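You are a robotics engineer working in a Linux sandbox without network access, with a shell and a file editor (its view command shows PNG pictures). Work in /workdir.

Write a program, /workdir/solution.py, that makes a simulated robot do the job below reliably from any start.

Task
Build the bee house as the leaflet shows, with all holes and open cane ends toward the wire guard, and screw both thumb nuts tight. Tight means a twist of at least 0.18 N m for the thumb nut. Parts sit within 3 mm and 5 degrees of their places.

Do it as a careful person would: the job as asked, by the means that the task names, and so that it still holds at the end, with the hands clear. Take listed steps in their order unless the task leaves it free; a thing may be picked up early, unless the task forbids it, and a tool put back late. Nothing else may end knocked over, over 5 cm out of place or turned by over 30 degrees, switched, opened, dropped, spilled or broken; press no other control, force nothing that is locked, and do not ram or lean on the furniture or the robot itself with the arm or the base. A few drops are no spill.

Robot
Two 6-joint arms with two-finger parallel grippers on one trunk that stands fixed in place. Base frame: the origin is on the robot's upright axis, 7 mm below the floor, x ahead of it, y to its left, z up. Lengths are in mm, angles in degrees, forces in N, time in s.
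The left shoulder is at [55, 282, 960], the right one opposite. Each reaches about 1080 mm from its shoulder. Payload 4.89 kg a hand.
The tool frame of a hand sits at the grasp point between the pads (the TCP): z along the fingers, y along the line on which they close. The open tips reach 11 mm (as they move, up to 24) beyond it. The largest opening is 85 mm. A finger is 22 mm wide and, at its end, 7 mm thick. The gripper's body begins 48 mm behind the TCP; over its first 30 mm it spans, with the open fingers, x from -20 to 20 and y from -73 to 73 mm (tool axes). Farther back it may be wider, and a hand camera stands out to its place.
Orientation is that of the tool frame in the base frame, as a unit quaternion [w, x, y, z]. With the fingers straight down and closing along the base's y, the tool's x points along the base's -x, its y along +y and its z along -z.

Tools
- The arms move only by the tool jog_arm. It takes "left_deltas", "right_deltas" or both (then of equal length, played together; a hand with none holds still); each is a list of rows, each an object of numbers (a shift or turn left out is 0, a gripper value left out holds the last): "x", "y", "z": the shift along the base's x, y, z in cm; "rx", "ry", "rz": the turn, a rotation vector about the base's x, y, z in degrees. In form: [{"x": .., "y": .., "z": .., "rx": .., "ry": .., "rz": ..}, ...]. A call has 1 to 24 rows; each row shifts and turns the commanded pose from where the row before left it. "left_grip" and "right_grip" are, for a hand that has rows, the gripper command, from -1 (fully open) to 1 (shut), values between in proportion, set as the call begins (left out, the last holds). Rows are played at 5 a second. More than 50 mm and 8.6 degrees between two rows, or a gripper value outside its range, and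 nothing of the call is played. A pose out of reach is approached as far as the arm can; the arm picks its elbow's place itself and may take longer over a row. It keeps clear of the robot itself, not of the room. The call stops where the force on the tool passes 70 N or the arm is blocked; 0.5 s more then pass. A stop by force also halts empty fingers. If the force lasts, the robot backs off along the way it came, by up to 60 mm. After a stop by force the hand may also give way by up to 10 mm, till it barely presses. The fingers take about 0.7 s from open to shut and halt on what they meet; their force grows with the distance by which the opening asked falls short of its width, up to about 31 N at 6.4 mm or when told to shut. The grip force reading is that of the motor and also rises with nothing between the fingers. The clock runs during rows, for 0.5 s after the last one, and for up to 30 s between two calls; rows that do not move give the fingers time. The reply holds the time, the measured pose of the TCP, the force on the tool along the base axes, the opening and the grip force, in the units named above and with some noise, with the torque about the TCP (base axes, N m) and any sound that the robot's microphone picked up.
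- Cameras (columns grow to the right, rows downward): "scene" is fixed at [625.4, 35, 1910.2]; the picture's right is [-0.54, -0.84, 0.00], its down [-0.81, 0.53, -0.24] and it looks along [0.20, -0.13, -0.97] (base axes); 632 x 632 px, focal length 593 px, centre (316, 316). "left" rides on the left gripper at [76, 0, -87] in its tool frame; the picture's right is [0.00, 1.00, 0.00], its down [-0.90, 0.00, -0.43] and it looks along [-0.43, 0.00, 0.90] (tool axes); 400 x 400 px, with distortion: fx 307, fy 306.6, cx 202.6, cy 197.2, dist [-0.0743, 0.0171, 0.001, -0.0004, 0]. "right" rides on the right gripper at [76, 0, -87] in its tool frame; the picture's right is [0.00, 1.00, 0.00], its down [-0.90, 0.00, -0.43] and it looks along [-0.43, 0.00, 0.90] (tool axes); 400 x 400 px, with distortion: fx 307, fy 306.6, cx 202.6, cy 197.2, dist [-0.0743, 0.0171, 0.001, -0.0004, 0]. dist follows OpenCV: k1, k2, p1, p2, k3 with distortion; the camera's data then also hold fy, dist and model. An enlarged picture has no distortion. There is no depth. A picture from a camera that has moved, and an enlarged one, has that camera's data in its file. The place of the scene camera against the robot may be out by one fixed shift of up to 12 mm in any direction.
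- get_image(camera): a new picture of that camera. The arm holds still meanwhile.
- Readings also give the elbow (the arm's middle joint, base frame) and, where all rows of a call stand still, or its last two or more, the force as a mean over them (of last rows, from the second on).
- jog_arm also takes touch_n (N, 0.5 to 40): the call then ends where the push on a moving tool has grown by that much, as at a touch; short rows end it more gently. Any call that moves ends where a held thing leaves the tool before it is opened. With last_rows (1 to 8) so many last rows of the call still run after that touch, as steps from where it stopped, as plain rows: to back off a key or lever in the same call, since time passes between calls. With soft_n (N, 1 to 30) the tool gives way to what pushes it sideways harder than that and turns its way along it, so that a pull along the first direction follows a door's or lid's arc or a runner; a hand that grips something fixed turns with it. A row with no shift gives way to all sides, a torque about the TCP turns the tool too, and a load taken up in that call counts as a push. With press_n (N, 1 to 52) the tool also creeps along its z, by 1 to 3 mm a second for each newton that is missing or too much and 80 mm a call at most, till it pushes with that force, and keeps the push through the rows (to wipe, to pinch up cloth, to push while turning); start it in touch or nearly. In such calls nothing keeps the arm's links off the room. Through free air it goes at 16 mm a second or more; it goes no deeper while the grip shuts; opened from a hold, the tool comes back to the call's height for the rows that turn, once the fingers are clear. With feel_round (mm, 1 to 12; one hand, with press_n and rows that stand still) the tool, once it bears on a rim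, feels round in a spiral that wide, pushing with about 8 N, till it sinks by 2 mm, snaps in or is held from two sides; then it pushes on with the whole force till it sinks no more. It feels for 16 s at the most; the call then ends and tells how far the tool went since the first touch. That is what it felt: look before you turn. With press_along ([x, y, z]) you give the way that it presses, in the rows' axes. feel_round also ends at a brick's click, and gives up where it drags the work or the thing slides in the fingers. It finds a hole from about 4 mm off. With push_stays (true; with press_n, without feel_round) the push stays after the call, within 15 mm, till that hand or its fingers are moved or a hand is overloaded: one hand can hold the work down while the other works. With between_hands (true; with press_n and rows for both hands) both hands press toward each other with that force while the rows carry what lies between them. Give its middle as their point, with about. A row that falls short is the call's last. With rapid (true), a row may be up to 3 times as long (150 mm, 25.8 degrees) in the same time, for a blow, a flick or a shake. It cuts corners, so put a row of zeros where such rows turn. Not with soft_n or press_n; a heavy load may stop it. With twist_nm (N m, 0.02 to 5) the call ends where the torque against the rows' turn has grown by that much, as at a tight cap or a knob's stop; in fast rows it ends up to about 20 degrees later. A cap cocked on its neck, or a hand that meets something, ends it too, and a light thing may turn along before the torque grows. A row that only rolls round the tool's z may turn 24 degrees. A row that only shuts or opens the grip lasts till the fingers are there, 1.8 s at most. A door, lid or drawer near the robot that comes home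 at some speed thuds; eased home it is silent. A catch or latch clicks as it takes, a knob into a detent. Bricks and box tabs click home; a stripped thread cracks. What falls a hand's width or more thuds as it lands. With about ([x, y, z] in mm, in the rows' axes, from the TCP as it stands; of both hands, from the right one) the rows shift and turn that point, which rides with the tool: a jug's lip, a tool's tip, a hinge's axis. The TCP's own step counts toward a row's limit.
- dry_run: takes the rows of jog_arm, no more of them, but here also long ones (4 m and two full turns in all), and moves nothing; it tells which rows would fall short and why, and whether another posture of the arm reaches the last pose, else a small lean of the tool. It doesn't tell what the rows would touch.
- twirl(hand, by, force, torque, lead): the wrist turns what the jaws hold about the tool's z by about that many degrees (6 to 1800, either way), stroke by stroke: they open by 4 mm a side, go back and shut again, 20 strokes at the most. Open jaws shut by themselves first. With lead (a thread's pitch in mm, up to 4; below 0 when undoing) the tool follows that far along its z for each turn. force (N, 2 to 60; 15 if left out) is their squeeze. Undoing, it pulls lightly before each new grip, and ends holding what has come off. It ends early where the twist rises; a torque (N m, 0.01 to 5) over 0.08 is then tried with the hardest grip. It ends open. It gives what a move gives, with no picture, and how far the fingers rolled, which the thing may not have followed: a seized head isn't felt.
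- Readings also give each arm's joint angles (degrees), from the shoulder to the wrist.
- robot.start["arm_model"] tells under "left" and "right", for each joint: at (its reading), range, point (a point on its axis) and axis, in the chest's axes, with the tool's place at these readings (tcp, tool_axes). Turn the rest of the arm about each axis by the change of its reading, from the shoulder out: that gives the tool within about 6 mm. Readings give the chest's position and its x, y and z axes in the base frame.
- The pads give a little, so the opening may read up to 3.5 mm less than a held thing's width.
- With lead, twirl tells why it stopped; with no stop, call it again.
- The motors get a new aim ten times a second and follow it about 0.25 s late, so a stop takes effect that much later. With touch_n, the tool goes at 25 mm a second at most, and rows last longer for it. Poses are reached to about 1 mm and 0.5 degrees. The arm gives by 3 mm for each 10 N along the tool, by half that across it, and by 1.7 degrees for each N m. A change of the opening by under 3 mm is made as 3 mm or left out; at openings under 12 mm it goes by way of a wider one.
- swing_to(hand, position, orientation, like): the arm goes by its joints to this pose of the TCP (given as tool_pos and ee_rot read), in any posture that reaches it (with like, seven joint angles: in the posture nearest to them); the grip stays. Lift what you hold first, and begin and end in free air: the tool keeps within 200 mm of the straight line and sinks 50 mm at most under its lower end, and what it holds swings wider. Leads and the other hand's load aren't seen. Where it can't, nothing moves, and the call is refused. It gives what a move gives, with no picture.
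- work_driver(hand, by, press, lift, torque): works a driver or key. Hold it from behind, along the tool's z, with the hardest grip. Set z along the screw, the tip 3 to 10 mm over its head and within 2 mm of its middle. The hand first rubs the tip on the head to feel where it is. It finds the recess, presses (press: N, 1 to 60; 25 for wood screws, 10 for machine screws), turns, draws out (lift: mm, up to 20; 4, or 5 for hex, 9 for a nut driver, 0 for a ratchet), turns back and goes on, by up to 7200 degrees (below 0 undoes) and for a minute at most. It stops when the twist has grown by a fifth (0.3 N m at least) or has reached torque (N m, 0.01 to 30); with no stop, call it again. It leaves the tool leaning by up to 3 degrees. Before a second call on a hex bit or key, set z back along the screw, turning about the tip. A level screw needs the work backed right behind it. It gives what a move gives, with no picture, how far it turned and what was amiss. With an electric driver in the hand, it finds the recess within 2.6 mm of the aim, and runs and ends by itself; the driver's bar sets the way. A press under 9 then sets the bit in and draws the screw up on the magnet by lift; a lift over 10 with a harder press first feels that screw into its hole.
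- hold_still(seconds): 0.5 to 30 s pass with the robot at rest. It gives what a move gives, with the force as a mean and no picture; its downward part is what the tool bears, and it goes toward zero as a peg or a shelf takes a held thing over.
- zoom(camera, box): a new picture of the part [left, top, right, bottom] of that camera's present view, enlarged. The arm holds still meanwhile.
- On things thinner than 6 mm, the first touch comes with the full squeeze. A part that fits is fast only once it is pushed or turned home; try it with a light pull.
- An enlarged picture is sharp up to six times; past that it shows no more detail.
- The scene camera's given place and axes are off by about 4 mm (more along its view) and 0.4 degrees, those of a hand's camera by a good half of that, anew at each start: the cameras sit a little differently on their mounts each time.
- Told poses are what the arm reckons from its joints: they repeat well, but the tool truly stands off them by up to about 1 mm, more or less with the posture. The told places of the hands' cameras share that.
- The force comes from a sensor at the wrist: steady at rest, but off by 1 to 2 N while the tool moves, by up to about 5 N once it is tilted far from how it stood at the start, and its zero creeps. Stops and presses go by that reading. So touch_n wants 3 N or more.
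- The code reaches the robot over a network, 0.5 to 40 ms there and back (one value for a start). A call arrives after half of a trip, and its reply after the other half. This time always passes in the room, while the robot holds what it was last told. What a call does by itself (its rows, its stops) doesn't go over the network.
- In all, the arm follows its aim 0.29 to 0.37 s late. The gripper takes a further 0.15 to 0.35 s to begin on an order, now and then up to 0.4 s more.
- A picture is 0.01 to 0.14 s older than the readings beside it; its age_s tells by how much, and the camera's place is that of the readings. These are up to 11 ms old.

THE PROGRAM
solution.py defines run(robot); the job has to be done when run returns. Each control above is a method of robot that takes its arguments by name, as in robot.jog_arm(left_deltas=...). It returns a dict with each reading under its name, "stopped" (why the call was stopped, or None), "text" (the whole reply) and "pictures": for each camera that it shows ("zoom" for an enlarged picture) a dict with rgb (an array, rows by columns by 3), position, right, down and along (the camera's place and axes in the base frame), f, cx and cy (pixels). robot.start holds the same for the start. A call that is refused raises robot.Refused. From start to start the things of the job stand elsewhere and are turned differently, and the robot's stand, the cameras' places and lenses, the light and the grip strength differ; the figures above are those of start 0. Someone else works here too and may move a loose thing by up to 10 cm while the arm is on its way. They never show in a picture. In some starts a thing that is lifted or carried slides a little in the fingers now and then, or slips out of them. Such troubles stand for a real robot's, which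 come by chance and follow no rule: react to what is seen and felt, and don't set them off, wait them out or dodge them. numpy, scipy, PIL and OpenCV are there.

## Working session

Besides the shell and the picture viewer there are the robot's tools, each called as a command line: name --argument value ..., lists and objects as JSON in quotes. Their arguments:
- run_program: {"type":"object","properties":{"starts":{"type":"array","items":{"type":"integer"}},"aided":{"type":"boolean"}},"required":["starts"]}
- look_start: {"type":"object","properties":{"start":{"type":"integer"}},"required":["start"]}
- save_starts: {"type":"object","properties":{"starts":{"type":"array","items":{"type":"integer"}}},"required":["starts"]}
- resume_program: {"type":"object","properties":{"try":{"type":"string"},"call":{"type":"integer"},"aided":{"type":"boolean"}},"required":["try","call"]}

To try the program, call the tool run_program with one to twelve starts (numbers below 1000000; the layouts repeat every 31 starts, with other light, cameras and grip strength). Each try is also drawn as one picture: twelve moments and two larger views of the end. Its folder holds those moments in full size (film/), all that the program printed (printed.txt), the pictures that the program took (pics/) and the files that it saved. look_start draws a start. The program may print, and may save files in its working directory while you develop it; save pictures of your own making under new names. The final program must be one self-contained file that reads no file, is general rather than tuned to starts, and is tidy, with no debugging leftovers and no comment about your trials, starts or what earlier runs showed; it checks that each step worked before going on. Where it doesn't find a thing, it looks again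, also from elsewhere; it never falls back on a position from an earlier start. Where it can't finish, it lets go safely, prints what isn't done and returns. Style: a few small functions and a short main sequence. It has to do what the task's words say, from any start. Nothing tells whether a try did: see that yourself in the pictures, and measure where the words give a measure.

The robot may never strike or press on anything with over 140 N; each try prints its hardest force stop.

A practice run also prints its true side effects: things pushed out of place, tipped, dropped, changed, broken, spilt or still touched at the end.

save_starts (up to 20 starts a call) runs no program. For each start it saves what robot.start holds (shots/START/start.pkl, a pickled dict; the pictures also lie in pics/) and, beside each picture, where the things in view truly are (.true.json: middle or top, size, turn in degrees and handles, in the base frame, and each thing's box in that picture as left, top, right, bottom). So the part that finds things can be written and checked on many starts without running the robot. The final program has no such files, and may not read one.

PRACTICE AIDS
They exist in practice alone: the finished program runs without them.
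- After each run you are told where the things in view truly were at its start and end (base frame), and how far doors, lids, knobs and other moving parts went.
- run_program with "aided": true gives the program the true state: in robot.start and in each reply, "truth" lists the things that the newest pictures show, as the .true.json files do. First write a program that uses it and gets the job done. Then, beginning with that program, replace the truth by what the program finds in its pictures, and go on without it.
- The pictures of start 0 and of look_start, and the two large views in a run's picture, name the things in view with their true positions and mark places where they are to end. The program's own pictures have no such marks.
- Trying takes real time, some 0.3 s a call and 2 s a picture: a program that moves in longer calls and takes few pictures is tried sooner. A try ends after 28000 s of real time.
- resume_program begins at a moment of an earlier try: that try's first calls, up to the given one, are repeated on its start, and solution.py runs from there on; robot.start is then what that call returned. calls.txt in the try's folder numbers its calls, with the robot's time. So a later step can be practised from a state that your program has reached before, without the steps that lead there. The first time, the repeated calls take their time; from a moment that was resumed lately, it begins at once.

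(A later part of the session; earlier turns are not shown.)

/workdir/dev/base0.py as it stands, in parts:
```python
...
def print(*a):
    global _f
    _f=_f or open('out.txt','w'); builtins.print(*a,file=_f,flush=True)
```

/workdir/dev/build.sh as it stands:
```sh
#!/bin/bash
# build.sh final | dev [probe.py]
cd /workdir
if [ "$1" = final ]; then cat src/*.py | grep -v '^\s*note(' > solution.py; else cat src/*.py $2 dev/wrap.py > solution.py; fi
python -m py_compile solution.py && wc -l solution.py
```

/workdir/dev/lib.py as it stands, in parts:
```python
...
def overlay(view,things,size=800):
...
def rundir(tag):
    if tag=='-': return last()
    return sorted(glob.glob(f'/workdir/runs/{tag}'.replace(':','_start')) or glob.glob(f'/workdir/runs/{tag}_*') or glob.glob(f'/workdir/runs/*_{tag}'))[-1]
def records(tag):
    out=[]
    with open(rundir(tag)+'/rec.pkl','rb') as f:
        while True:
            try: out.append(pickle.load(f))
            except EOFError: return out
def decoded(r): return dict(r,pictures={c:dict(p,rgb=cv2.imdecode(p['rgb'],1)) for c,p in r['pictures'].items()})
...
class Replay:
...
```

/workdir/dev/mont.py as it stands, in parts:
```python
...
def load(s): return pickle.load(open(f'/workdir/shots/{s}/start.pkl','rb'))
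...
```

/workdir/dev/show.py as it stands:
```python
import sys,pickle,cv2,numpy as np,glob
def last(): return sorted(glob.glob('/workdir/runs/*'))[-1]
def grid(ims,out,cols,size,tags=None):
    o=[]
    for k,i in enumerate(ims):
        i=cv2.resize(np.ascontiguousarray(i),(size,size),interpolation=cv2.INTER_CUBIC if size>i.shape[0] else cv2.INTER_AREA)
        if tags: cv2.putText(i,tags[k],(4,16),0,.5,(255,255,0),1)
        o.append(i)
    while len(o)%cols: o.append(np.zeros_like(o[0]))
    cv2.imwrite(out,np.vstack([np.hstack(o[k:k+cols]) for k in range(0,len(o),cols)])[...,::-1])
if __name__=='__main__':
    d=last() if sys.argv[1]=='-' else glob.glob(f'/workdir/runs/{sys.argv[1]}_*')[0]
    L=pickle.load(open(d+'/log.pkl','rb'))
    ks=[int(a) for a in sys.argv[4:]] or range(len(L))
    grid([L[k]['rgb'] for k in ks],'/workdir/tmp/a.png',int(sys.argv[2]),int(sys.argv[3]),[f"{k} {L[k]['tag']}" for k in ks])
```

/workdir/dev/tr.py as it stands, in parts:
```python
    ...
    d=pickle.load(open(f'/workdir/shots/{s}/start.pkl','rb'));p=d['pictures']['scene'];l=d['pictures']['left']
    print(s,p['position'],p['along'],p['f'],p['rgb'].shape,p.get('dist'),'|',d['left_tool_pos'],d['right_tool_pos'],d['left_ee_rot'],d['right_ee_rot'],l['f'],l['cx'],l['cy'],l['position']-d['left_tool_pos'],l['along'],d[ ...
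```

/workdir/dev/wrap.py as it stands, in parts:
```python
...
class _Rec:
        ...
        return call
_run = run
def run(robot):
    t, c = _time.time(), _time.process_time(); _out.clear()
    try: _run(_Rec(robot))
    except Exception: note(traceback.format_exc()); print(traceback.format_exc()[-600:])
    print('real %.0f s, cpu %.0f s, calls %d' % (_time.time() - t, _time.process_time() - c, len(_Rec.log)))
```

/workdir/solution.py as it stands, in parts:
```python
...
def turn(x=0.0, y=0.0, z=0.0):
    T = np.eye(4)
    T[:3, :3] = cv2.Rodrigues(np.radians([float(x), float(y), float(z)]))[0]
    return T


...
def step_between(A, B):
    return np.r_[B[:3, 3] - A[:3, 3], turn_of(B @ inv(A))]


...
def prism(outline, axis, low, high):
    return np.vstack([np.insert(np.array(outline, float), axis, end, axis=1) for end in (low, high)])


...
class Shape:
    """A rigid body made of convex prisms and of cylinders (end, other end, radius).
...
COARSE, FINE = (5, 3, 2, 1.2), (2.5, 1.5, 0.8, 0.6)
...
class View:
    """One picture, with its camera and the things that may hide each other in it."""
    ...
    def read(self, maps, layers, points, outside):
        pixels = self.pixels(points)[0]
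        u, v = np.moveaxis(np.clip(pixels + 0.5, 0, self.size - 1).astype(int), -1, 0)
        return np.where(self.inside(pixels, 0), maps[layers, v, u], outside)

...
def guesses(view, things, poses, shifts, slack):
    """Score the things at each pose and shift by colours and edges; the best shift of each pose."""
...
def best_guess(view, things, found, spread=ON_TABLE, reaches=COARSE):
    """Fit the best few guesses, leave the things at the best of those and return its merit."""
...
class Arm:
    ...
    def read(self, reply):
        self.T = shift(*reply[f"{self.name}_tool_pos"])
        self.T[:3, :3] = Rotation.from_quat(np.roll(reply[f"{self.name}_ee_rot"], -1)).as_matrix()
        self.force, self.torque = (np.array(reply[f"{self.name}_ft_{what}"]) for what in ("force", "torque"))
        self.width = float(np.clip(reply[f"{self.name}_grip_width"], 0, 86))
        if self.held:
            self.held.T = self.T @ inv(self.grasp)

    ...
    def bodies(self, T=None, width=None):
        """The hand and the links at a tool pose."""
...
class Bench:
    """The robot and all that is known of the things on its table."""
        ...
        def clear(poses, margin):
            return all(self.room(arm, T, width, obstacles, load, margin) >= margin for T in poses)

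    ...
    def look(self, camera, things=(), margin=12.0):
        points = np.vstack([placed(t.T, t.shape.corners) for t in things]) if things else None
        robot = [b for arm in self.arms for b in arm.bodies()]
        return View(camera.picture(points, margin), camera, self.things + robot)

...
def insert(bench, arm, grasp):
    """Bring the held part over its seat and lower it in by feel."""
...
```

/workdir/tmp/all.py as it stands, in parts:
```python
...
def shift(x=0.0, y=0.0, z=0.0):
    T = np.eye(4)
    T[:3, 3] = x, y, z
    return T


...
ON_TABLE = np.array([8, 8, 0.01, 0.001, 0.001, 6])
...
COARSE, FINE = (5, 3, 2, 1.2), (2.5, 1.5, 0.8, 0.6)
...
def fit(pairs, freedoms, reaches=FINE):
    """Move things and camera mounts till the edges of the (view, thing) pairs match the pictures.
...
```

run_program --starts '[0,11,7]' --aided true

```text
start 0: the program ran to its end; ended at 312 s after 139 calls; force stops 0; side effects: bee tray block is still touched; picture: runs/014_start0/film.png
truly, at the start (base frame, mm): bee house floor middle [912.0, -150.0, 836.0], turned 90.0 degrees; nest tray middle [867.0, 122.0, 769.0], turned -86.0 degrees; drilled block middle [727.0, -415.0, 764.0], turned -97.0 degrees; drilled block middle [700.0, -532.0, 764.0], turned -97.0 degrees; nest tray middle [1042.0, 167.0, 762.0], turned 1.0 degrees; thick bamboo cane middle [725.0, -81.0, 762.0], turned -86.0 degrees; thick bamboo cane middle [729.0, -147.0, 762.0], turned -86.0 degrees; thick bamboo cane middle [733.0, -213.0, 762.0], turned 94.0 degrees; thick bamboo cane middle [737.0, -282.0, 762.0], turned -86.0 degrees; nest tray middle [735.0, 101.0, 760.0], turned -84.0 degrees; thin bamboo cane middle [723.0, -51.0, 760.0], turned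 -86.0 degrees; thin bamboo cane middle [727.0, -117.0, 760.0], turned 94.0 degrees; thin bamboo cane middle [731.0, -183.0, 760.0], turned -86.0 degrees; thin bamboo cane middle [735.0, -249.0, 760.0], turned -86.0 degrees; thin bamboo cane middle [739.0, -315.0, 760.0], turned -86.0 degrees; back panel middle [953.0, 354.0, 809.0], turned 27.0 degrees
truly, at the end (base frame, mm): bee house floor middle [900.0, -176.0, 836.0], turned 113.0 degrees; nest tray middle [899.0, -176.0, 941.0], turned -68.0 degrees; drilled block middle [727.0, -415.0, 764.0], turned -97.0 degrees; drilled block middle [700.0, -532.0, 764.0], turned -97.0 degrees; nest tray middle [1042.0, 167.0, 762.0], turned 1.0 degrees; thick bamboo cane middle [725.0, -81.0, 762.0], turned -86.0 degrees; thick bamboo cane middle [729.0, -147.0, 762.0], turned -86.0 degrees; thick bamboo cane middle [733.0, -213.0, 762.0], turned 94.0 degrees; thick bamboo cane middle [737.0, -282.0, 762.0], turned -86.0 degrees; nest tray middle [735.0, 101.0, 760.0], turned -84.0 degrees; thin bamboo cane middle [723.0, -51.0, 760.0], turned -86.0 degrees; thin bamboo cane middle [727.0, -117.0, 760.0], turned 94.0 degrees; thin bamboo cane middle [731.0, -183.0, 760.0], turned -86.0 degrees; thin bamboo cane middle [735.0, -249.0, 760.0], turned -86.0 degrees; thin bamboo cane middle [739.0, -315.0, 760.0], turned -86.0 degrees; back panel middle [953.0, 354.0, 809.0], turned 27.0 degrees
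the green tray does not go into its place
real 282 s, cpu 28 s, calls 139

start 11: the program ran to its end; ended at 154 s after 65 calls; force stops 0; side effects: none; picture: runs/014_start11/film.png
truly, at the start (base frame, mm): bee house floor middle [865.0, -114.0, 819.0], turned -84.0 degrees; nest tray middle [795.0, 132.0, 753.0], turned -83.0 degrees; drilled block middle [750.0, -415.0, 748.0], turned -164.0 degrees; drilled block middle [779.0, -655.0, 748.0], turned -164.0 degrees; nest tray middle [932.0, 133.0, 746.0], turned 87.0 degrees; thick bamboo cane middle [708.0, -62.0, 746.0], turned -95.0 degrees; thick bamboo cane middle [702.0, -128.0, 746.0], turned -95.0 degrees; thick bamboo cane middle [696.0, -194.0, 746.0], turned 85.0 degrees; thick bamboo cane middle [689.0, -263.0, 746.0], turned -95.0 degrees; nest tray middle [668.0, 175.0, 743.0], turned 92.0 degrees; thin bamboo cane middle [711.0, -32.0, 743.0], turned -95.0 degrees; thin bamboo cane middle [705.0, -98.0, 743.0], turned 85.0 degrees; thin bamboo cane middle [698.0, -164.0, 743.0], turned -95.0 degrees; thin bamboo cane middle [692.0, -229.0, 743.0], turned -95.0 degrees; thin bamboo cane middle [686.0, -295.0, 743.0], turned -95.0 degrees; back panel middle [864.0, 370.0, 792.0], turned 15.0 degrees
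truly, at the end (base frame, mm): bee house floor middle [865.0, -114.0, 819.0], turned -84.0 degrees; nest tray middle [795.0, 132.0, 753.0], turned -83.0 degrees; drilled block middle [750.0, -415.0, 748.0], turned -164.0 degrees; drilled block middle [779.0, -655.0, 748.0], turned -164.0 degrees; nest tray middle [932.0, 133.0, 746.0], turned 87.0 degrees; thick bamboo cane middle [708.0, -62.0, 746.0], turned -95.0 degrees; thick bamboo cane middle [702.0, -128.0, 746.0], turned -95.0 degrees; thick bamboo cane middle [696.0, -194.0, 746.0], turned 85.0 degrees; thick bamboo cane middle [689.0, -263.0, 746.0], turned -95.0 degrees; nest tray middle [668.0, 175.0, 743.0], turned 92.0 degrees; thin bamboo cane middle [711.0, -32.0, 743.0], turned -95.0 degrees; thin bamboo cane middle [705.0, -98.0, 743.0], turned 85.0 degrees; thin bamboo cane middle [698.0, -164.0, 743.0], turned -95.0 degrees; thin bamboo cane middle [692.0, -229.0, 743.0], turned -95.0 degrees; thin bamboo cane middle [686.0, -295.0, 743.0], turned -95.0 degrees; back panel middle [864.0, 370.0, 792.0], turned 15.0 degrees
Traceback (most recent call last):
  File "solution.py", line 1328, in run
    try: _run(_Rec(robot))
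         ~~~~^^^^^^^^^^^^^
  File "solution.py", line 1285, in run
    survey(bench)
    ~~~~~~^^^^^^^
  File "solution.py", line 943, in survey
    find(bench, thing)
    ~~~~^^^^^^^^^^^^^^
  File "solution.py", line 1280, in find
    raise Trouble(f"the {thing.name} can't be found")
<run_path>.Trouble: the thumb nut can't be found

real 132 s, cpu 29 s, calls 65

start 7: the program ran to its end; ended at 670 s after 311 calls; force stops 0; side effects: none; picture: runs/014_start7/film.png
truly, at the start (base frame, mm): bee house floor middle [896.0, -34.0, 829.0], turned 94.0 degrees; nest tray middle [808.0, 194.0, 763.0], turned -84.0 degrees; drilled block middle [877.0, -548.0, 758.0], turned 23.0 degrees; drilled block middle [738.0, -403.0, 758.0], turned -131.0 degrees; nest tray middle [954.0, 211.0, 756.0], turned -84.0 degrees; thick bamboo cane middle [687.0, -4.0, 755.0], turned -81.0 degrees; thick bamboo cane middle [698.0, -69.0, 755.0], turned -81.0 degrees; thick bamboo cane middle [708.0, -134.0, 755.0], turned 99.0 degrees; thick bamboo cane middle [719.0, -203.0, 755.0], turned -81.0 degrees; nest tray middle [685.0, 200.0, 753.0], turned -82.0 degrees; thin bamboo cane middle [682.0, 26.0, 753.0], turned -81.0 degrees; thin bamboo cane middle [693.0, -39.0, 753.0], turned 99.0 degrees; thin bamboo cane middle [703.0, -104.0, 753.0], turned -81.0 degrees; thin bamboo cane middle [714.0, -170.0, 753.0], turned -81.0 degrees; thin bamboo cane middle [724.0, -235.0, 753.0], turned -81.0 degrees; back panel middle [940.0, 417.0, 802.0], turned -7.0 degrees
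truly, at the end (base frame, mm): bee house floor middle [852.0, -34.0, 829.0], turned 106.0 degrees; nest tray middle [852.0, -34.0, 787.0], turned -73.0 degrees; drilled block middle [841.0, 0.0, 790.0], turned -74.0 degrees; drilled block middle [861.0, -69.0, 790.0], turned -73.0 degrees; nest tray middle [852.0, -33.0, 824.0], turned -74.0 degrees; thick bamboo cane middle [858.0, -50.0, 825.0], turned -74.0 degrees; thick bamboo cane middle [848.0, -16.0, 825.0], turned -73.0 degrees; thick bamboo cane middle [866.0, -84.0, 825.0], turned -74.0 degrees; thick bamboo cane middle [833.0, 16.0, 825.0], turned -74.0 degrees; nest tray middle [653.0, 171.0, 753.0], turned -72.0 degrees; thin bamboo cane middle [682.0, 26.0, 753.0], turned -81.0 degrees; thin bamboo cane middle [693.0, -39.0, 753.0], turned 99.0 degrees; thin bamboo cane middle [703.0, -104.0, 753.0], turned -81.0 degrees; thin bamboo cane middle [714.0, -169.0, 753.0], turned -81.0 degrees; thin bamboo cane middle [724.0, -234.0, 753.0], turned -81.0 degrees; back panel middle [940.0, 417.0, 802.0], turned -7.0 degrees
the drilled block is not where it was
the right arm stopped short (stopped in row 6 (right hand): the held thing left the tool; the commanded pose is now the measured one)
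real 563 s, cpu 64 s, calls 311
```

```bash
cd /workdir && sed -n '/scene/,$p' runs/014_start7/out.txt; echo; sed -n '/scene/,$p' runs/014_start0/out.txt; grep -E "nut" runs/014_start11/out.txt
```

```text
[60 156s] scene [ 0.57  3.49  2.62 -0.17  0.44  0.08] 0.8905760424198602
[62 162s] find drilled block 0.5690456081081081 [693.84 -90.14 740.8 ]
[64 172s] inspect drilled block right [0.42 0.14] [686.51 -56.23 740.8 ] 99.8
[64 172s] floor [-44.   0.   0.   0.   0.  12.] 82.51489645704528
[68 192s] pregrasp floor 0.97 223 1.0 [ 0.57 -0.85 -0.75  0.02  0.03 -0.02]
[71 196s] settled [-0.2   0.06  0.04 -0.03 -0.03 -0.08]
[72 198s] lowered 24 left 0.10000000000002274 [-0.7  0.   0.5] [ 0.04 -0.09  0.02]
[73 200s] gripped 12.0 [0.1 0.2 0.9] [ 0.08 -0.13 -0.02]
[79 217s] inspect floor left [0.88] [852.35 -34.16 739.47] -73.7
[79 217s] direct green tray left 1.9 [-91.   -33.86  48.62  18.82 -18.82  88.56]
[82 226s] pregrasp green tray 0.94 355 1.0 [ 0.19 -0.13 -0.25  0.01  0.03 -0.  ]
[83 228s] settled [ 0.11 -0.21  0.12  0.09 -0.04 -0.04]
[84 230s] lowered 24 left 0.1999999999999318 [ 0.7 -0.5  0.6] [0.02 0.16 0.07]
[85 231s] gripped 22.0 [ 0.4 -0.5  0.3] [0.16 0.18 0.09]
[86 234s] lifted 22.0 [ 0.8 -0.2 -1.8] [0.11 0.19 0.04]
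[90 241s] in hand green tray 0.9 [-0.5   0.3   0.3   0.07 -0.2   0.08] house 0.97 [-0.29  0.33  0.47  0.03 -0.03  0.03]
[91 243s] settled [-0.12  0.09  0.44  0.11 -0.04 -0.1 ]
[93 251s] lowered 159.6 left 2.8999999999999773 [ 0.2 -0.4  4.1] [0.22 0.2  0.09]
[93 251s] inserted green tray [-0.01 -0.3   0.84 -0.21 -0.09  0.07]
[97 257s] seated? green tray 0.9 [-0.25 -0.37  0.03 -0.27 -0.1   0.19] house 0.94 [-0.36 -0.16  0.64  0.04 -0.03  0.  ]
[97 257s] direct drilled block right 2.1 [ -0.   -24.32  33.62   9.42  -9.42  89.64]
[102 271s] pregrasp drilled block 0.95 208 0.94 [-0.26  0.16 -0.12  0.02  0.01 -0.05]
[105 276s] settled [-0.28 -0.02 -0.3   0.04  0.17 -0.11]
[106 278s] lowered 24 left -0.39999999999997726 [-0.1  0.2 -0.2] [-0.02 -0.01  0.02]
[107 280s] gripped 52.0 [0.  0.1 0.1] [-0.03 -0.01  0.01]
[108 283s] lifted 52.0 [-0.2  0.8 -1.1] [-0.11 -0.02  0.  ]
[112 291s] in hand drilled block 0.92 [-0.12 -0.07 -0.08 -0.21 -0.57 -0.05] house 0.89 [ 0.07  0.2   0.04 -0.02 -0.01 -0.08]
[115 296s] settled [-0.16 -0.14 -0.23  0.   -0.05  0.2 ]
[116 299s] lowered 42 left 1.7000000000000455 [-1.3 -1.1  3.3] [ 0.1  -0.24 -0.02]
[116 299s] inserted drilled block [ 0.57  0.05  0.05  0.06 -0.29 -0.32]
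[120 305s] seated? drilled block 0.97 [-0.06 -0.26 -0.28 -0.15  0.04 -0.07] house 0.89 [ 0.09 -0.1   0.07 -0.11  0.   -0.02]
[120 305s] direct drilled block left 2.4 [ -0.   -24.32  33.62   9.42   9.42 -89.64]
[125 320s] pregrasp drilled block 0.37 97 0.75 [-1.1   4.92 -0.03 -0.   -0.   -0.64]
[125 320s] TROUBLE the drilled block is not where it was
[128 327s] find drilled block 0.8031914893617021 [ 737.38 -402.39  740.8 ]
[130 336s] inspect drilled block right [0.52 0.8 ] [ 737.39 -403.16  740.8 ] -131.2
[130 336s] direct drilled block right 1.2 [ -0.   -24.32  33.62   9.42  -9.42  89.64]
[132 340s] pregrasp drilled block 0.97 208 0.94 [ 0.4  -0.11 -0.44  0.    0.01  0.05]
[133 342s] settled [-0.32 -0.17  0.29  0.05 -0.   -0.18]
[134 344s] lowered 24 left 0.39999999999997726 [-0.2  0.3  0.7] [-0.04 -0.01  0.02]
[135 346s] gripped 52.0 [-0.4  0.2  1.1] [ 0.   -0.02  0.03]
[136 349s] lifted 52.0 [-0.5 -0.3 -0.8] [ 0.04 -0.06  0.01]
[140 356s] in hand drilled block 0.93 [-0.43  0.35 -0.42  0.06 -0.11  0.11] house 0.91 [-0.13  0.02  0.14  0.    0.    0.25]
[145 363s] settled [ 0.16  0.02 -0.52  0.06 -0.06 -0.16]
[146 366s] lowered 42 left 1.5 [ 0.8 -0.4  2.8] [0.07 0.04 0.  ]
[146 366s] inserted drilled block [ 0.14 -0.11  0.04  0.07 -0.03  0.17]
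[150 371s] seated? drilled block 0.98 [-0.18 -0.4  -0.47 -0.08  0.14  0.38] house 0.87 [-0.05 -0.05 -0.15 -0.    0.07 -0.  ]
[150 371s] direct yellow tray left 1.5 [-91.   -21.86  36.62  18.82 -18.82  88.56]
[155 386s] pregrasp yellow tray 0.81 371 1.0 [-0.04 -0.53 -0.23  0.    0.03  0.03]
[156 388s] settled [ 0.29 -0.03  0.22  0.01 -0.16  0.04]
[157 390s] lowered 24 left -0.10000000000002274 [ 0.8 -0.5  0.5] [0.04 0.2  0.03]
[158 392s] gripped 22.0 [ 0.6 -0.2  0.2] [-0.06  0.17 -0.01]
[159 394s] lifted 22.0 [ 0.3 -0.3 -2.1] [0.1  0.07 0.03]
[163 401s] in hand yellow tray 0.82 [ 0.19 -0.29 -0.34  0.35 -0.08  0.33] house 0.92 [-0.01 -0.08 -0.37  0.03 -0.   -0.19]
[165 405s] settled [ 0.05  0.18  0.45 -0.07  0.11  0.17]
[167 411s] lowered 115.6 left 2.3999999999999773 [0.5 0.4 2.8] [-0.17  0.13 -0.06]
[167 411s] inserted yellow tray [ 0.13 -0.15  0.28 -0.15 -0.14 -0.22]
[171 417s] seated? yellow tray 0.79 [-0.68  0.05  0.11 -0.22 -0.05  0.23] house 0.9 [ 0.03  0.12  0.27  0.06 -0.01  0.02]
[171 417s] direct thick cane right 1.1 [ -0.   -23.07  19.4    9.42  -9.42  89.64]
[175 430s] pregrasp thick cane 0.91 141 0.95 [-0.87 -0.54  0.68  0.   -0.02  0.02]
[180 437s] settled [-0.23  0.14 -0.42 -0.2  -0.06  0.19]
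[181 439s] lowered 24 left -0.5 [-0.5  0.   0.6] [ 0.   -0.07  0.01]
[182 441s] gripped 17.6 [-0.7 -0.1  0.1] [-0.01 -0.1   0.01]
[183 443s] lifted 17.6 [-0.3 -0.2 -0.3] [ 0.02 -0.04 -0.02]
[187 450s] in hand thick cane 0.76 [-2.98 -0.69  2.31  0.97 -5.11 -0.26] house 0.82 [-0.12 -0.19  0.17 -0.02 -0.02 -0.1 ]
[192 457s] settled [ 0.53 -0.53 -0.33  0.14  0.19 -0.05]
[193 460s] lowered 30 left 3.8999999999999773 [0.  0.1 1.3] [-0.02 -0.05  0.01]
[193 460s] inserted thick cane [ 0.23  0.49  2.31  0.09 -0.16  0.07]
[196 462s] in hand thick cane 0.84 [-2.2  -0.32  2.39  0.46 -1.65  0.  ] house 0.81 [ 0.22  0.2  -0.02 -0.01 -0.01  0.03]
[197 464s] settled [ 0.03 -0.09 -0.11  0.03  0.02  0.14]
[198 467s] lowered 30 left 1.400000000000091 [-1.6  0.2  3.9] [-0.05 -0.19  0.  ]
[198 467s] inserted thick cane [-0.3  -0.68 -0.39  0.   -0.25 -0.15]
[202 472s] seated? thick cane 0.81 [-1.06 -1.97  1.83  0.5   0.07  0.04] house 0.77 [ 0.01 -0.49  0.28 -0.09  0.06 -0.07]
[202 472s] direct thick cane right 1.5 [ -0.   -18.92  20.01  18.82 -18.82  88.56]
[204 477s] pregrasp thick cane 0.85 143 0.83 [-1.47 -0.06 -0.08  0.   -0.01 -0.03]
[209 485s] settled [-0.04 -0.15 -0.52 -0.12  0.08 -0.45]
[210 487s] lowered 24 left -0.7000000000000455 [-0.6 -0.9  0.5] [ 0.1  -0.07  0.03]
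[211 488s] gripped 17.6 [-0.5 -0.7  0.8] [ 0.06 -0.04  0.02]
[212 491s] lifted 17.6 [-0.6 -1.1 -0.7] [ 0.13 -0.13  0.01]
[215 496s] in hand thick cane 0.76 [-0.43  0.19  1.29 -0.19  0.51  0.07] house 0.79 [-0.11  0.15 -0.21 -0.02  0.02 -0.08]
[220 503s] settled [ 0.06 -0.3   0.12  0.34 -0.08  0.02]
[221 506s] lowered 30 left 3.199999999999932 [-1.  -0.5  5.5] [-0.01  0.09  0.01]
[221 506s] inserted thick cane [ 0.23  0.39  1.09  0.26  0.03 -0.  ]
[225 511s] seated? thick cane 0.87 [-0.73 -1.31  0.15 -2.35  0.03  0.21] house 0.77 [-0.33  0.21  0.14 -0.04  0.03 -0.  ]
[225 511s] direct thick cane right 1.0 [ -0.   -14.07  19.4    9.42  -9.42  89.64]
[227 518s] pregrasp thick cane 0.89 141 0.95 [-1.1  -0.89  0.71  0.   -0.02  0.04]
[229 521s] settled [ 0.39  0.06  0.4   0.15 -0.03  0.15]
[230 523s] lowered 24 left 0.39999999999997726 [-0.7 -0.3 -0.1] [ 0.04 -0.11  0.  ]
[231 524s] gripped 17.6 [ 0.  -0.1  0.8] [-0.02 -0.02  0.  ]
[232 527s] lifted 17.6 [-0.3  0.3 -0.7] [-0.05 -0.07 -0.02]
[235 531s] in hand thick cane 0.92 [ 0.09 -0.24 -0.03  0.34 -0.31  0.15] house 0.79 [ 0.38 -0.01 -0.1   0.02  0.01  0.14]
[240 538s] settled [-0.66  0.09  0.41  0.05 -0.05 -0.15]
[241 541s] lowered 30 left 2.7000000000000455 [-1.7 -0.7  4.7] [ 0.04 -0.18  0.  ]
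[241 541s] inserted thick cane [ 0.81 -0.    0.32 -0.13 -0.19  0.13]
[245 546s] seated? thick cane 0.88 [-0.69  0.33  1.45  0.16 -0.02  0.53] house 0.77 [-0.14  0.17  0.14  0.02  0.07 -0.04]
[245 546s] direct thick cane right 1.0 [ -0.   -14.07  19.4    9.42  -9.42  89.64]
[247 551s] pregrasp thick cane 0.91 141 0.95 [-1.21 -0.62  0.68  0.   -0.02 -0.03]
[251 557s] settled [-0.22 -0.32  0.27 -0.07 -0.16  0.11]
[252 559s] lowered 24 left 0.10000000000002274 [-0.3  0.   0.4] [-0.01 -0.05 -0.01]
[253 560s] gripped 17.6 [-0.1  0.   0.3] [-0.01 -0.03  0.  ]
[254 563s] lifted 17.6 [ 0.1  0.1 -0.3] [-0.01  0.   -0.02]
[257 567s] in hand thick cane 0.86 [ 0.05  0.23 -0.26 -0.22 -0.16  0.11] house 0.77 [ 0.18 -0.01  0.09  0.   -0.01  0.12]
[262 575s] settled [-0.31 -0.17 -0.17 -0.15  0.19  0.09]
[263 577s] lowered 30 left 2.2000000000000455 [-1.3 -0.5  3.1] [ 0.11 -0.19  0.02]
[263 577s] inserted thick cane [ 0.24 -0.18  0.45 -0.06 -0.35 -0.1 ]
[267 582s] seated? thick cane 0.87 [-0.67  0.17  1.3   0.21 -0.01  0.13] house 0.78 [-0.06 -0.08 -0.1   0.02  0.03 -0.02]
[267 582s] direct thick cane left 4.1 [ -0.   -23.07  19.4    9.42   9.42 -89.64]
[272 599s] pregrasp thick cane 0.85 137 0.95 [ 0.36 -0.3   0.24  0.   -0.   -0.04]
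[277 606s] settled [ 0.2  -0.36  0.25  0.2  -0.2  -0.07]
[278 608s] lowered 24 left 0.1999999999999318 [-0.5  0.1 -0.5] [-0.06 -0.09  0.  ]
[279 610s] gripped 17.6 [ 0.  -0.1  0. ] [-0.08 -0.03  0.  ]
[280 612s] lifted 17.6 [-0.5  0.1 -0.8] [-0.04 -0.07 -0.04]
[284 622s] in hand thick cane 0.92 [-0.16  0.22 -1.3  -0.25 -0.17  0.02] house 0.87 [-0.26 -0.35 -0.24  0.01 -0.03  0.01]
[289 630s] settled [ 0.18 -0.2   0.11  0.12  0.08  0.09]
[290 632s] lowered 30 left 3.5 [-0.2  0.1  5.2] [ 0.    0.1  -0.02]
[290 632s] inserted thick cane [ 0.36 -0.11  1.4  -0.23 -0.09 -0.1 ]
[294 638s] seated? thick cane 0.96 [-0.35  0.63  1.97 -0.03 -0.06  0.18] house 0.86 [ 0.39  0.39  0.07  0.07 -0.04 -0.05]
[294 638s] direct blue tray right 1.5 [ 91.   -21.86  36.62  18.82 -18.82  88.56]
[299 654s] pregrasp blue tray 0.93 407 1.0 [ 0.03 -0.27 -0.23 -0.01  0.    0.06]
[304 661s] settled [ 0.94 -0.03 -0.19  0.   -0.27  0.19]
[305 663s] lowered 24 left 0.20000000000004547 [-1.  -0.5  0.7] [ 0.05 -0.11  0.01]
[306 665s] gripped 22.0 [-1.3 -0.6  0.6] [-0.05 -0.15 -0.01]
[307 668s] lifted 22.0 [-1.2 -1.5 -1.4] [ 0.09 -0.18  0.03]
[308 669s] TROUBLE the right arm stopped short (stopped in row 6 (right hand): the held thing left the tool; the commanded pose is now the measured one)

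[61 141s] scene [-5.96  4.88  0.04  0.03  0.15 -0.23] 0.9113015284854099
[61 141s] floor [-11. -22.   0.   0.   0.  24.] 66.84975624019293
[65 161s] pregrasp floor 0.88 194 1.0 [ 0.17 -0.62 -0.09 -0.    0.   -0.07]
[67 164s] settled [-0.31  0.14  0.29 -0.   -0.16 -0.16]
[68 166s] lowered 24 left 0.8999999999999773 [1.4 0.1 1.8] [-0.03  0.21  0.01]
[69 168s] gripped 11.9 [0.9 0.5 0.6] [0.02 0.18 0.14]
[74 182s] inspect floor right [0.91] [ 901.55 -170.99  747.48] -66.3
[74 182s] direct green tray right 2.0 [ 91.   -33.86  48.62  18.82 -18.82  88.56]
[77 190s] pregrasp green tray 0.95 355 1.0 [ 0.58  0.43  0.24  0.02 -0.03 -0.1 ]
[82 197s] settled [ 0.38  0.22  0.51  0.08 -0.12 -0.06]
[83 199s] lowered 24 left 0.20000000000004547 [ 0.6 -1.5  0.5] [0.2  0.13 0.09]
[84 200s] gripped 22.0 [ 0.8 -1.2  0.5] [0.07 0.11 0.09]
[85 203s] lifted 22.0 [ 1.2 -1.6 -1.8] [0.1  0.19 0.07]
[89 210s] in hand green tray 0.34 [ 2.2   0.27  0.04 -0.2   2.65 -0.4 ] house 0.67 [-0.12 -0.57 -0.19 -0.03  0.01 -0.02]
[93 216s] settled [ 0.17  0.07  0.    0.07 -0.06  0.22]
[95 223s] lowered 159.6 left 20.300000000000068 [ 0.4 -1.3  2.2] [0.24 0.11 0.18]
[95 223s] inserted green tray [ 1.    0.48 19.    0.42 -0.07 -0.13]
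[98 228s] in hand green tray 0.34 [ 0.66 -0.1   0.48 -0.04 -0.25 -0.29] house 0.68 [-0.39 -0.53 -0.27 -0.04  0.02 -0.11]
[101 233s] settled [ 0.17  0.11  0.53 -0.1  -0.05  0.04]
[103 240s] lowered 159.6 left 20.5 [ 0.9 -1.1  1.7] [0.03 0.07 0.12]
[103 240s] inserted green tray [ 0.41  0.22 18.62  0.38 -0.11 -0.1 ]
[106 245s] in hand green tray 0.31 [-1.78  1.02 -2.6  -1.13 -3.63 -0.19] house 0.69 [-0.46 -0.69 -0.11 -0.01  0.01 -0.21]
[109 249s] settled [-0.04  0.01  0.02 -0.02 -0.19  0.13]
[111 257s] lowered 159.6 left 19.40000000000009 [ 1.8 -0.9  0.9] [0.02 0.14 0.08]
[111 257s] inserted green tray [-1.03  0.32 17.91  0.31  0.13  0.39]
[114 262s] in hand green tray 0.32 [ 0.31 -0.22 -0.16  0.25  2.29  0.11] house 0.52 [-0.48 -1.59  0.1  -0.   -0.01 -0.31]
[116 265s] settled [ 0.07  0.29  0.23  0.19 -0.07 -0.12]
[118 272s] lowered 159.6 left 21.200000000000045 [ 1.3 -1.3  1.5] [0.05 0.16 0.13]
[118 272s] inserted green tray [ 2.16 -0.2  18.64 -0.19 -0.16 -0.95]
[121 277s] in hand green tray 0.28 [-1.77  0.51 -2.16 -0.83 -3.63  0.23] house 0.67 [ 0.05 -0.22 -0.1  -0.02  0.01 -0.13]
[123 280s] settled [ 0.22 -0.2  -0.64  0.14 -0.04 -0.11]
[125 288s] lowered 159.6 left 19.600000000000023 [ 0.1 -1.1  1.7] [0.21 0.05 0.13]
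[125 288s] inserted green tray [ 0.62  0.54 18.49  0.15 -0.03  0.53]
[128 292s] in hand green tray 0.3 [ 0.11 -0.02 -1.24  0.02  1.02 -0.11] house 0.49 [ 0.31 -0.42  0.16 -0.   -0.02 -0.11]
[133 300s] settled [ 0.07  0.07  0.46 -0.22 -0.2  -0.07]
[135 307s] lowered 159.6 left 22.5 [ 0.4 -2.1  1.7] [0.44 0.17 0.15]
[135 307s] inserted green tray [-0.67 -0.19 20.12  0.06 -0.31  0.15]
[136 312s] TROUBLE the green tray does not go into its place
[3 6s] coarse thumb nut 0.77
[3 6s] coarse thumb nut 0.72
[37 87s] inspect thumb nut right [0.05] [ 933.17 -598.05  730.66] -5.7
[39 90s] inspect thumb nut right [0.] [ 951.18 -542.65  730.66] -0.0
[62 147s] find thumb nut 0.7702702702702703 [ 932.44 -598.1   730.66]
[65 154s] inspect thumb nut right [0.] [ 932.44 -598.1   730.66] -0.0
<run_path>.Trouble: the thumb nut can't be found
```

```bash
cd /workdir && export OMP_NUM_THREADS=1 && cat > dev/pics.py <<'E'
from lib import *
ims=[];labs=[]
for a in sys.argv[3:]:
    tag,idx=a.split('=') if '=' in a else (a,None); L=records(tag)
    ks=[k for k in (eval('np.r_['+idx+']') if idx else range(1,len(L))) if k<len(L) and L[k][0]=='zoom']
    ims+=[decoded(L[k][2])['pictures']['zoom']['rgb'] for k in ks]; labs+=[f"{tag} {k} {L[k][1]['camera'][0]}" for k in ks]
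tiles(ims,'/workdir/tmp/a.png',int(sys.argv[1]),int(sys.argv[2]),labs)
E
python dev/pics.py 4 380 014:0=77,88,89,138 014:11=37,39,62,65
```

```text
(no output)
```

View /workdir/tmp/a.png

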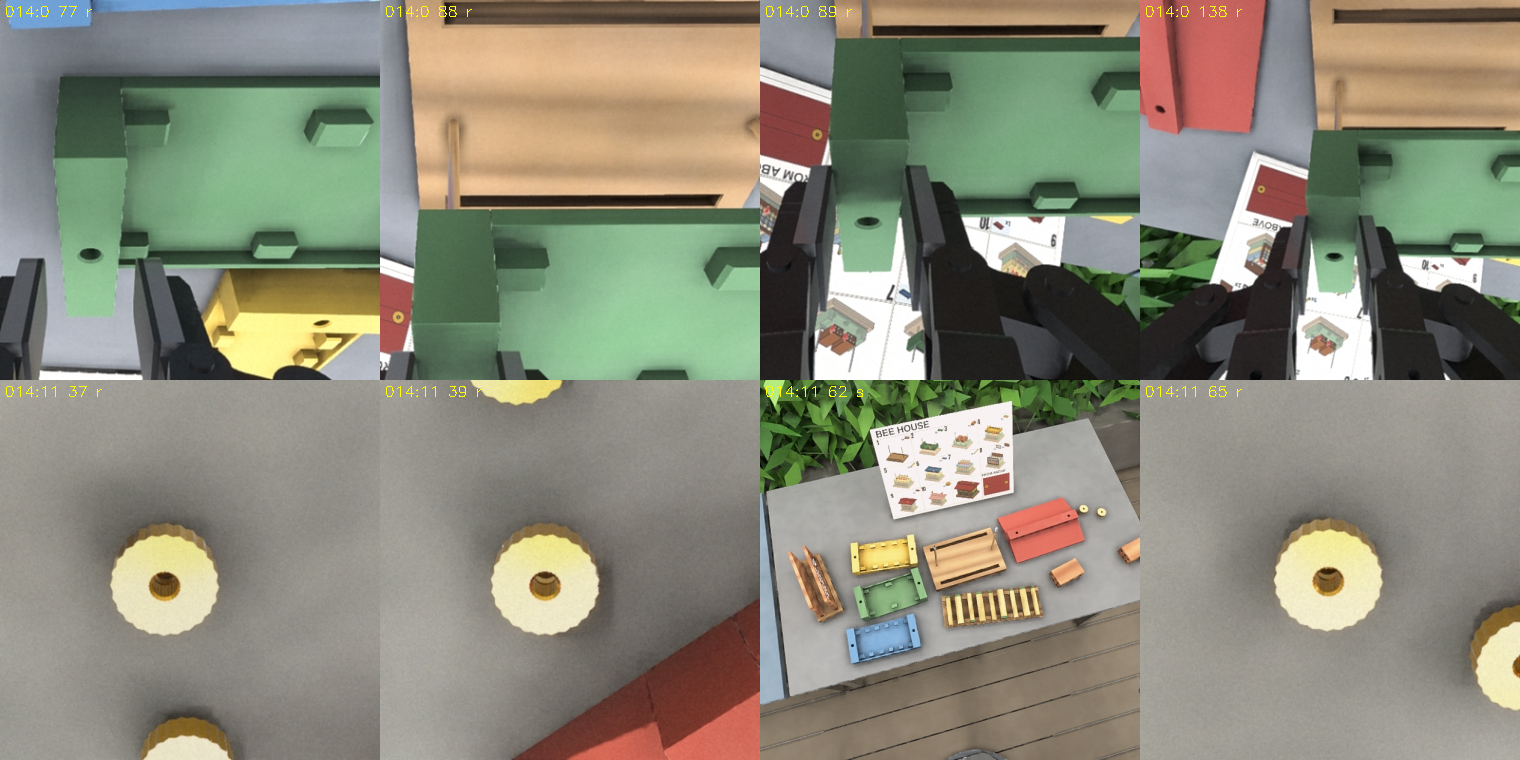

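```bash
cd /workdir && export OMP_NUM_THREADS=1 OPENBLAS_NUM_THREADS=1 && cat > dev/state.py <<'E'

def _dump(b):
    ix = lambda t: None if t is None else b.things.index(t)
    return dict(things=[(t.T, ix(t.holder)) for t in b.things], table=b.table, area=b.area and b.area.corners[:, :2],
                cams=[(c.T, c.cast, c.fixing, dict(c.lens, rgb=[0] * len(c.lens['rgb']))) for c in [b.scene] + [a.camera for a in b.arms]],
                arms=[(a.T, a.aim, a.width, ix(a.held), a.grasp) for a in b.arms])
def _restore(b, s):
    th = lambda i: None if i is None else b.things[i]
    for t, (T, h) in zip(b.things, s['things']): t.T, t.holder = T, th(h)
    b.table = s['table']
    if s['area'] is not None: b.area = Shape([prism(s['area'][ConvexHull(s['area']).vertices], 2, -9, 9)])
    for c, v in zip([b.scene] + [a.camera for a in b.arms], s['cams']): c.T, c.cast, c.fixing, c.lens = v
    for a, v in zip(b.arms, s['arms']): a.T, a.aim, a.width, a.held, a.grasp = *v[:3], th(v[3]), v[4]
E
python - <<'E'
w=open('dev/wrap.py').read()
w=w.replace("_run = run\n",'''_look, _states = Bench.look, []
def _looked(b, *a, **k):
    v = _look(b, *a, **k)
    if not _states: _states.append(open('states.pkl', 'wb'))
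    pickle.dump((len(_Rec.log), _dump(b)), _states[0]); _states[0].flush()
    return v
Bench.look = _looked
_run = run
''').replace("_out.clear()","_out.clear(); _states.clear()").replace("[-600:]","[-250:]")
open('dev/wrap.py','w').write(w)
l=open('dev/lib.py').read()
l+='''exec(open('/workdir/dev/state.py').read())
def states(tag):
    out={}
    with open(rundir(tag)+'/states.pkl','rb') as f:
        while True:
            try: i,s=pickle.load(f); out[i]=s
            except EOFError: return out
records=lru_cache(4)(records); states=lru_cache(4)(states)
@lru_cache(4)
def bench_of(tag): return Bench(Replay(tag))
def moment(tag,*calls):
    b=bench_of(tag); _restore(b,states(tag)[calls[-1]]); L=records(tag); vs=[]
    for i in calls:
        cam={'scene':b.scene,'left':b.arms[0].camera,'right':b.arms[1].camera}[L[i][1]['camera']]
        vs.append(View(decoded(L[i][2])['pictures']['zoom'],cam,b.things+[x for a in b.arms for x in a.bodies()]))
    return b,cam.arm,vs
def restate(tag):
    ns={}; src=open(rundir(tag)+'/solution.py').read().split('# ---- development recorder')[0]; exec(src,ns); ns['note']=lambda *a:None
    r=Replay(tag); look=ns['Bench'].look; f=open(rundir(tag)+'/states.pkl','wb')
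    def looked(b,*a,**k):
        v=look(b,*a,**k); pickle.dump((r.i,_dump(b)),f); f.flush(); return v
    ns['Bench'].look=looked
    try: ns['run'](r)
    except (End,Exception) as e: print('ended',r.i,repr(e))
'''
open('dev/lib.py','w').write(l)
E
sed -i 's#\$2 dev/wrap.py#dev/state.py $2 dev/wrap.py#' dev/build.sh
(python -c "
import sys; sys.path.insert(0,'dev')
from lib import *
restate('014:0'); restate('014:11')" & python -c "
import sys; sys.path.insert(0,'dev')
from lib import *
restate('014:7')"; wait)
cat > tmp/c.py <<'E'
import sys; sys.path.insert(0,'dev')
from lib import *
ims=[]
for tag,c in (('014:0',89),('014:0',128),('014:7',187),('014:7',215)):
    b,arm,vs=moment(tag,c-1,c); p=arm.held; T0=p.T
    offs=np.arange(-20,20.1,1.5); sh=np.array([(x,0,z) for x in offs for z in offs])@arm.T[:3,:3].T
    t=time.time()
    m=best_guess(vs[1],[p],guesses(vs[1],[p],[arm.T@turn(y=a)@inv(arm.T)@p.T for a in range(-16,17,2)],sh,2.5),np.repeat([4,4],3),FINE)
    print(m,step_between(inv(arm.T)@T0@arm.grasp,inv(arm.T)@p.T@arm.grasp),step_between(T0,p.T),time.time()-t)
    ims.append(overlay(vs[1],[p],500))
tiles(ims,'tmp/a.png',4,400)
L=records('014:7'); print(L[308][2]['text'][:200],L[308][2]['text'][-400:]); print(L[307][2]['right_tool_pos'],L[308][2]['right_tool_pos'],L[308][1]['right_deltas'][:7])
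E
python tmp/c.py
```

```text
the green tray does not go into its place
ended 65 Trouble("the thumb nut can't be found")
the drilled block is not where it was
the right arm stopped short (stopped in row 6 (right hand): the held thing left the tool; the commanded pose is now the measured one)
0.9006849315068494 [ 7.21  0.04 15.61  0.57  0.93 -0.04] [ -0.43  -0.75 -18.6   -0.86   0.64  -0.2 ] 0.1679213047027588
0.7992700729927007 [ 6.09  0.41 16.44  0.39  0.08  0.04] [  0.65  -0.4  -18.13  -0.35  -0.06  -0.18] 0.17075347900390625
0.640625 [ 0.41 -0.42  0.03  0.01 -0.22  0.29] [-0.17 -0.59 -0.04  0.11 -0.19 -0.29] 0.1416456699371338
0.6560176791786906 [ 4.05  0.06 -0.45 -0.38  0.27  0.16] [-3.87 -0.92 -1.32  0.32  0.38  0.01] 0.13886666297912598
time: 669.4
left_tool_pos: [380.2, 450.0, 979.3]
left_ee_rot: [-0.001, 0.001, 1.0, -0.002]
left_ft_force: [-0.4, -0.7, -0.5]
left_ft_torque: [0.09, -0.04, -0.01]
left_grip_width: 21.6
left_grasp_force _grasp_force: 20.7
right_joint angles: [34.0, 37.9, 0.0, 74.0, 133.5, 100.0, 23.9]
right_elbow: [272.0, -268.3, 1294.9]
right joints allow a turn about the tool's z of: [150.0, -200.0]
chest position: [0.3, 0.1, 960.1]
chest axes: [[1.0, 0.0, -0.0001], [0.0, 1.0, -0.0001], [0.0001, 0.0001, 1.0]]
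stopped in row 6 (right hand): the held thing left the tool; the commanded pose is now the measured one
[675.7, 106.7, 822.3] [676.3, 106.7, 964.2] [{'x': 0.0, 'y': 0.0, 'z': 0.88, 'rx': -0.0, 'ry': 0.0, 'rz': -0.0}, {'x': 0.0, 'y': 0.0, 'z': 2.07, 'rx': -0.0, 'ry': 0.0, 'rz': -0.0}, {'x': 0.0, 'y': 0.0, 'z': 2.95, 'rx': -0.0, 'ry': 0.0, 'rz': -0.0}, {'x': 0.0, 'y': 0.0, 'z': 2.95, 'rx': -0.0, 'ry': 0.0, 'rz': -0.0}, {'x': 0.0, 'y': 0.0, 'z': 2.95, 'rx': -0.0, 'ry': 0.0, 'rz': -0.0}, {'x': 0.0, 'y': 0.0, 'z': 2.94, 'rx': -0.0, 'ry': 0.0, 'rz': -0.0}, {'x': 0.0, 'y': 0.0, 'z': 1.77, 'rx': -0.0, 'ry': 0.0, 'rz': -0.0}]
```

View /workdir/tmp/a.png

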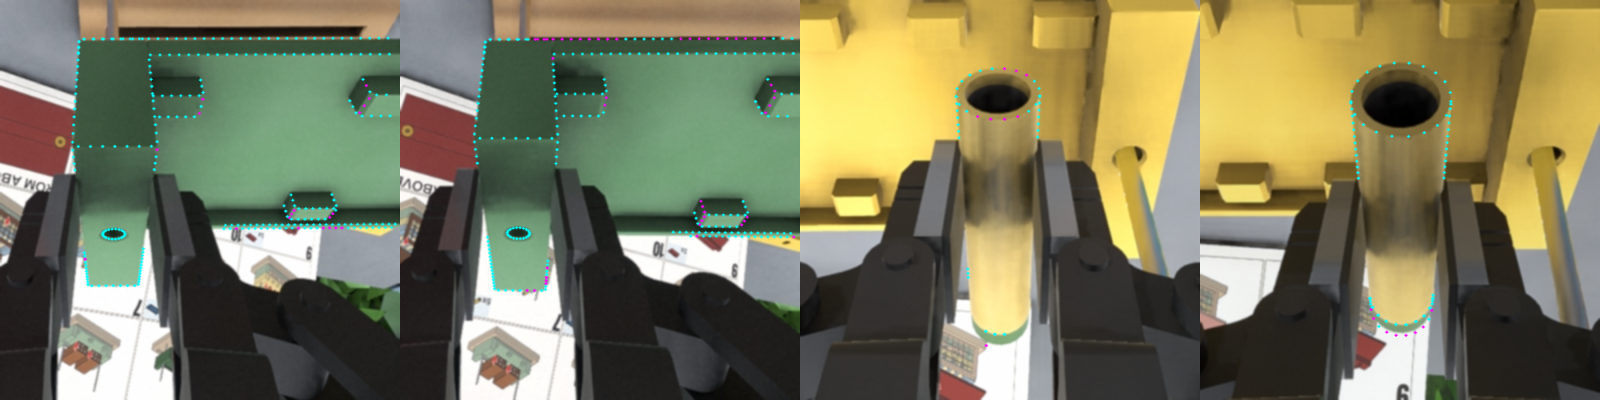

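```bash
cd /workdir && export OMP_NUM_THREADS=1 OPENBLAS_NUM_THREADS=1 && grep -E "block|nut" runs/014_start7/out.txt | head -9; cat > tmp/c.py <<'E'
import sys; sys.path.insert(0,'dev')
from lib import *
ims=[]
for c in (62,128):
    b,arm,vs=moment('014:7',c); ims.append(overlay(vs[0],b.things,800))
tiles(ims,'tmp/a.png',2,760)
E
python tmp/c.py
```

```text
[3 6s] coarse drilled block 0.78
[3 6s] coarse drilled block 0.61
[3 6s] coarse thumb nut 0.83
[3 6s] coarse thumb nut 0.82
[37 100s] inspect drilled block right [0.82 0.54] [ 876.98 -547.42  740.8 ] 23.3
[39 104s] inspect thumb nut right [0.74] [ 766.66 -488.87  740.8 ] -4.9
[43 114s] inspect thumb nut right [0.8] [ 753.29 -316.85  740.8 ] 0.8
[52 138s] inspect drilled block left [0.23 0.09] [679.43  -7.14 740.8 ] 99.2
[62 162s] find drilled block 0.5690456081081081 [693.84 -90.14 740.8 ]
```

View /workdir/tmp/a.png

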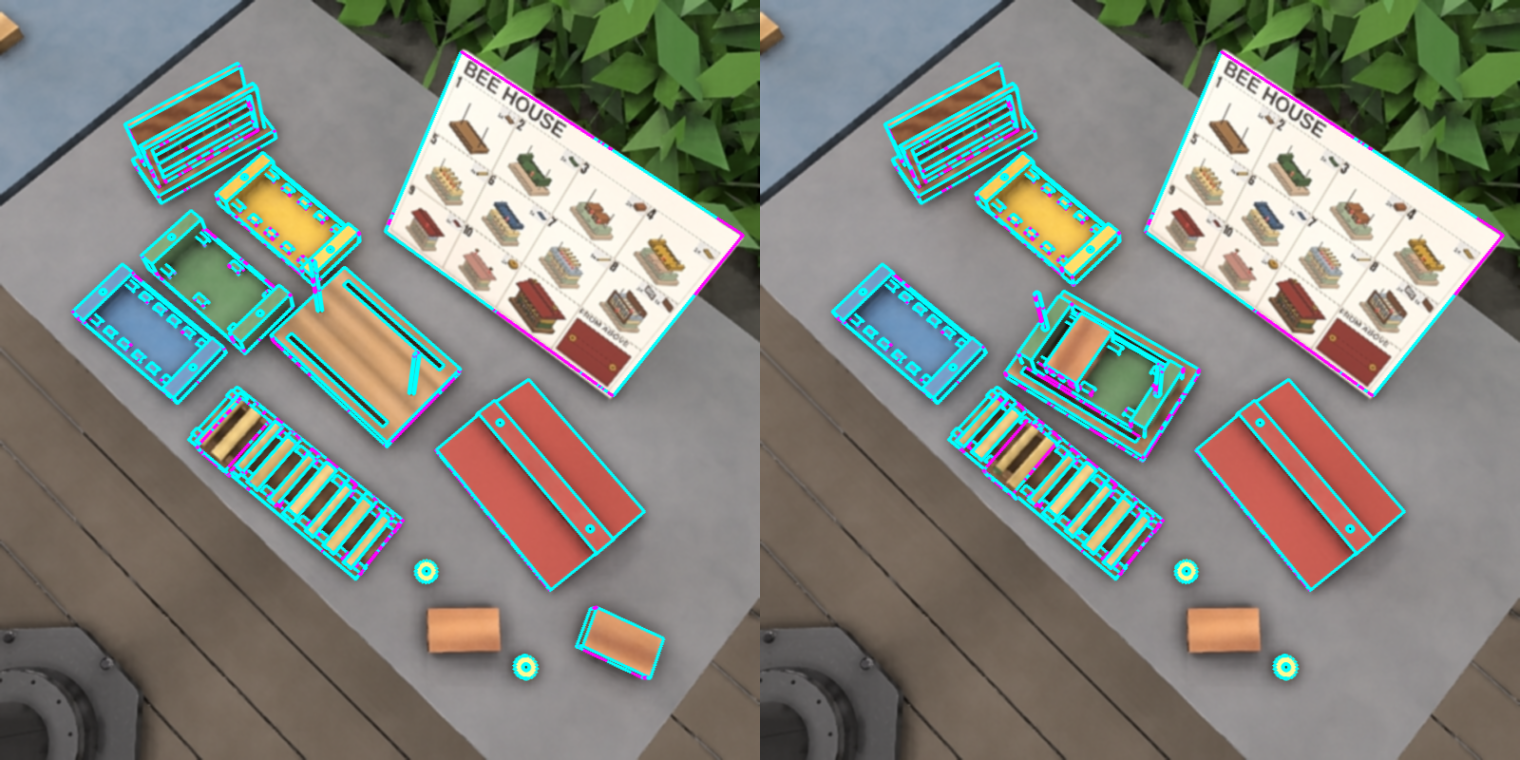

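```bash
cd /workdir && export OMP_NUM_THREADS=1 OPENBLAS_NUM_THREADS=1 && cat > tmp/c.py <<'E'
import sys; sys.path.insert(0,'dev')
from lib import *
ims=[]
for c,k in ((175,4),(204,5),(272,7),(187,4),(284,7),(202,4),(225,5),(294,7)):
    b,arm,vs=moment('014:7',c); p=b.parts[k]; T0=p.T
    if not arm.held: fit([(vs[0],p)],[([p],shift(*p.middle),ON_TABLE)],COARSE+FINE)
    print(c,step_between(np.eye(4),inv(T0)@p.T))
    ims.append(overlay(vs[0],[p],800))
tiles(ims,'tmp/a.png',4,480)
print([x for x in records('014:7')[3][2]['truth'] if 'cane' in x['name']][3:5])
E
python tmp/c.py
```

```text
175 [ 0.41 -0.24  0.    0.   -0.    0.05]
204 [ 0.  0.  0. -0. -0. -0.]
272 [-0.35 -0.29  0.   -0.    0.   -0.05]
187 [ 0.  0.  0. -0.  0.  0.]
284 [ 0.  0.  0.  0. -0.  0.]
202 [-0.02  0.6  -0.    0.   -0.   -0.3 ]
225 [ 0.  0.  0. -0. -0. -0.]
294 [ 0.12  0.81  0.    0.    0.   -0.12]
[{'name': 'thick bamboo cane', 'centre': [719.0, -203.0, 755.0], 'size': [18.0, 90.0, 18.0], 'yaw': -81.0, 'tilt': 11, 'foot_top_z': [745.0, 766.0]}, {'name': 'thin bamboo cane', 'centre': [682.0, 26.0, 753.0], 'size': [13.0, 90.0, 13.0], 'yaw': -81.0, 'tilt': 9, 'foot_top_z': [746.0, 760.0]}]
```

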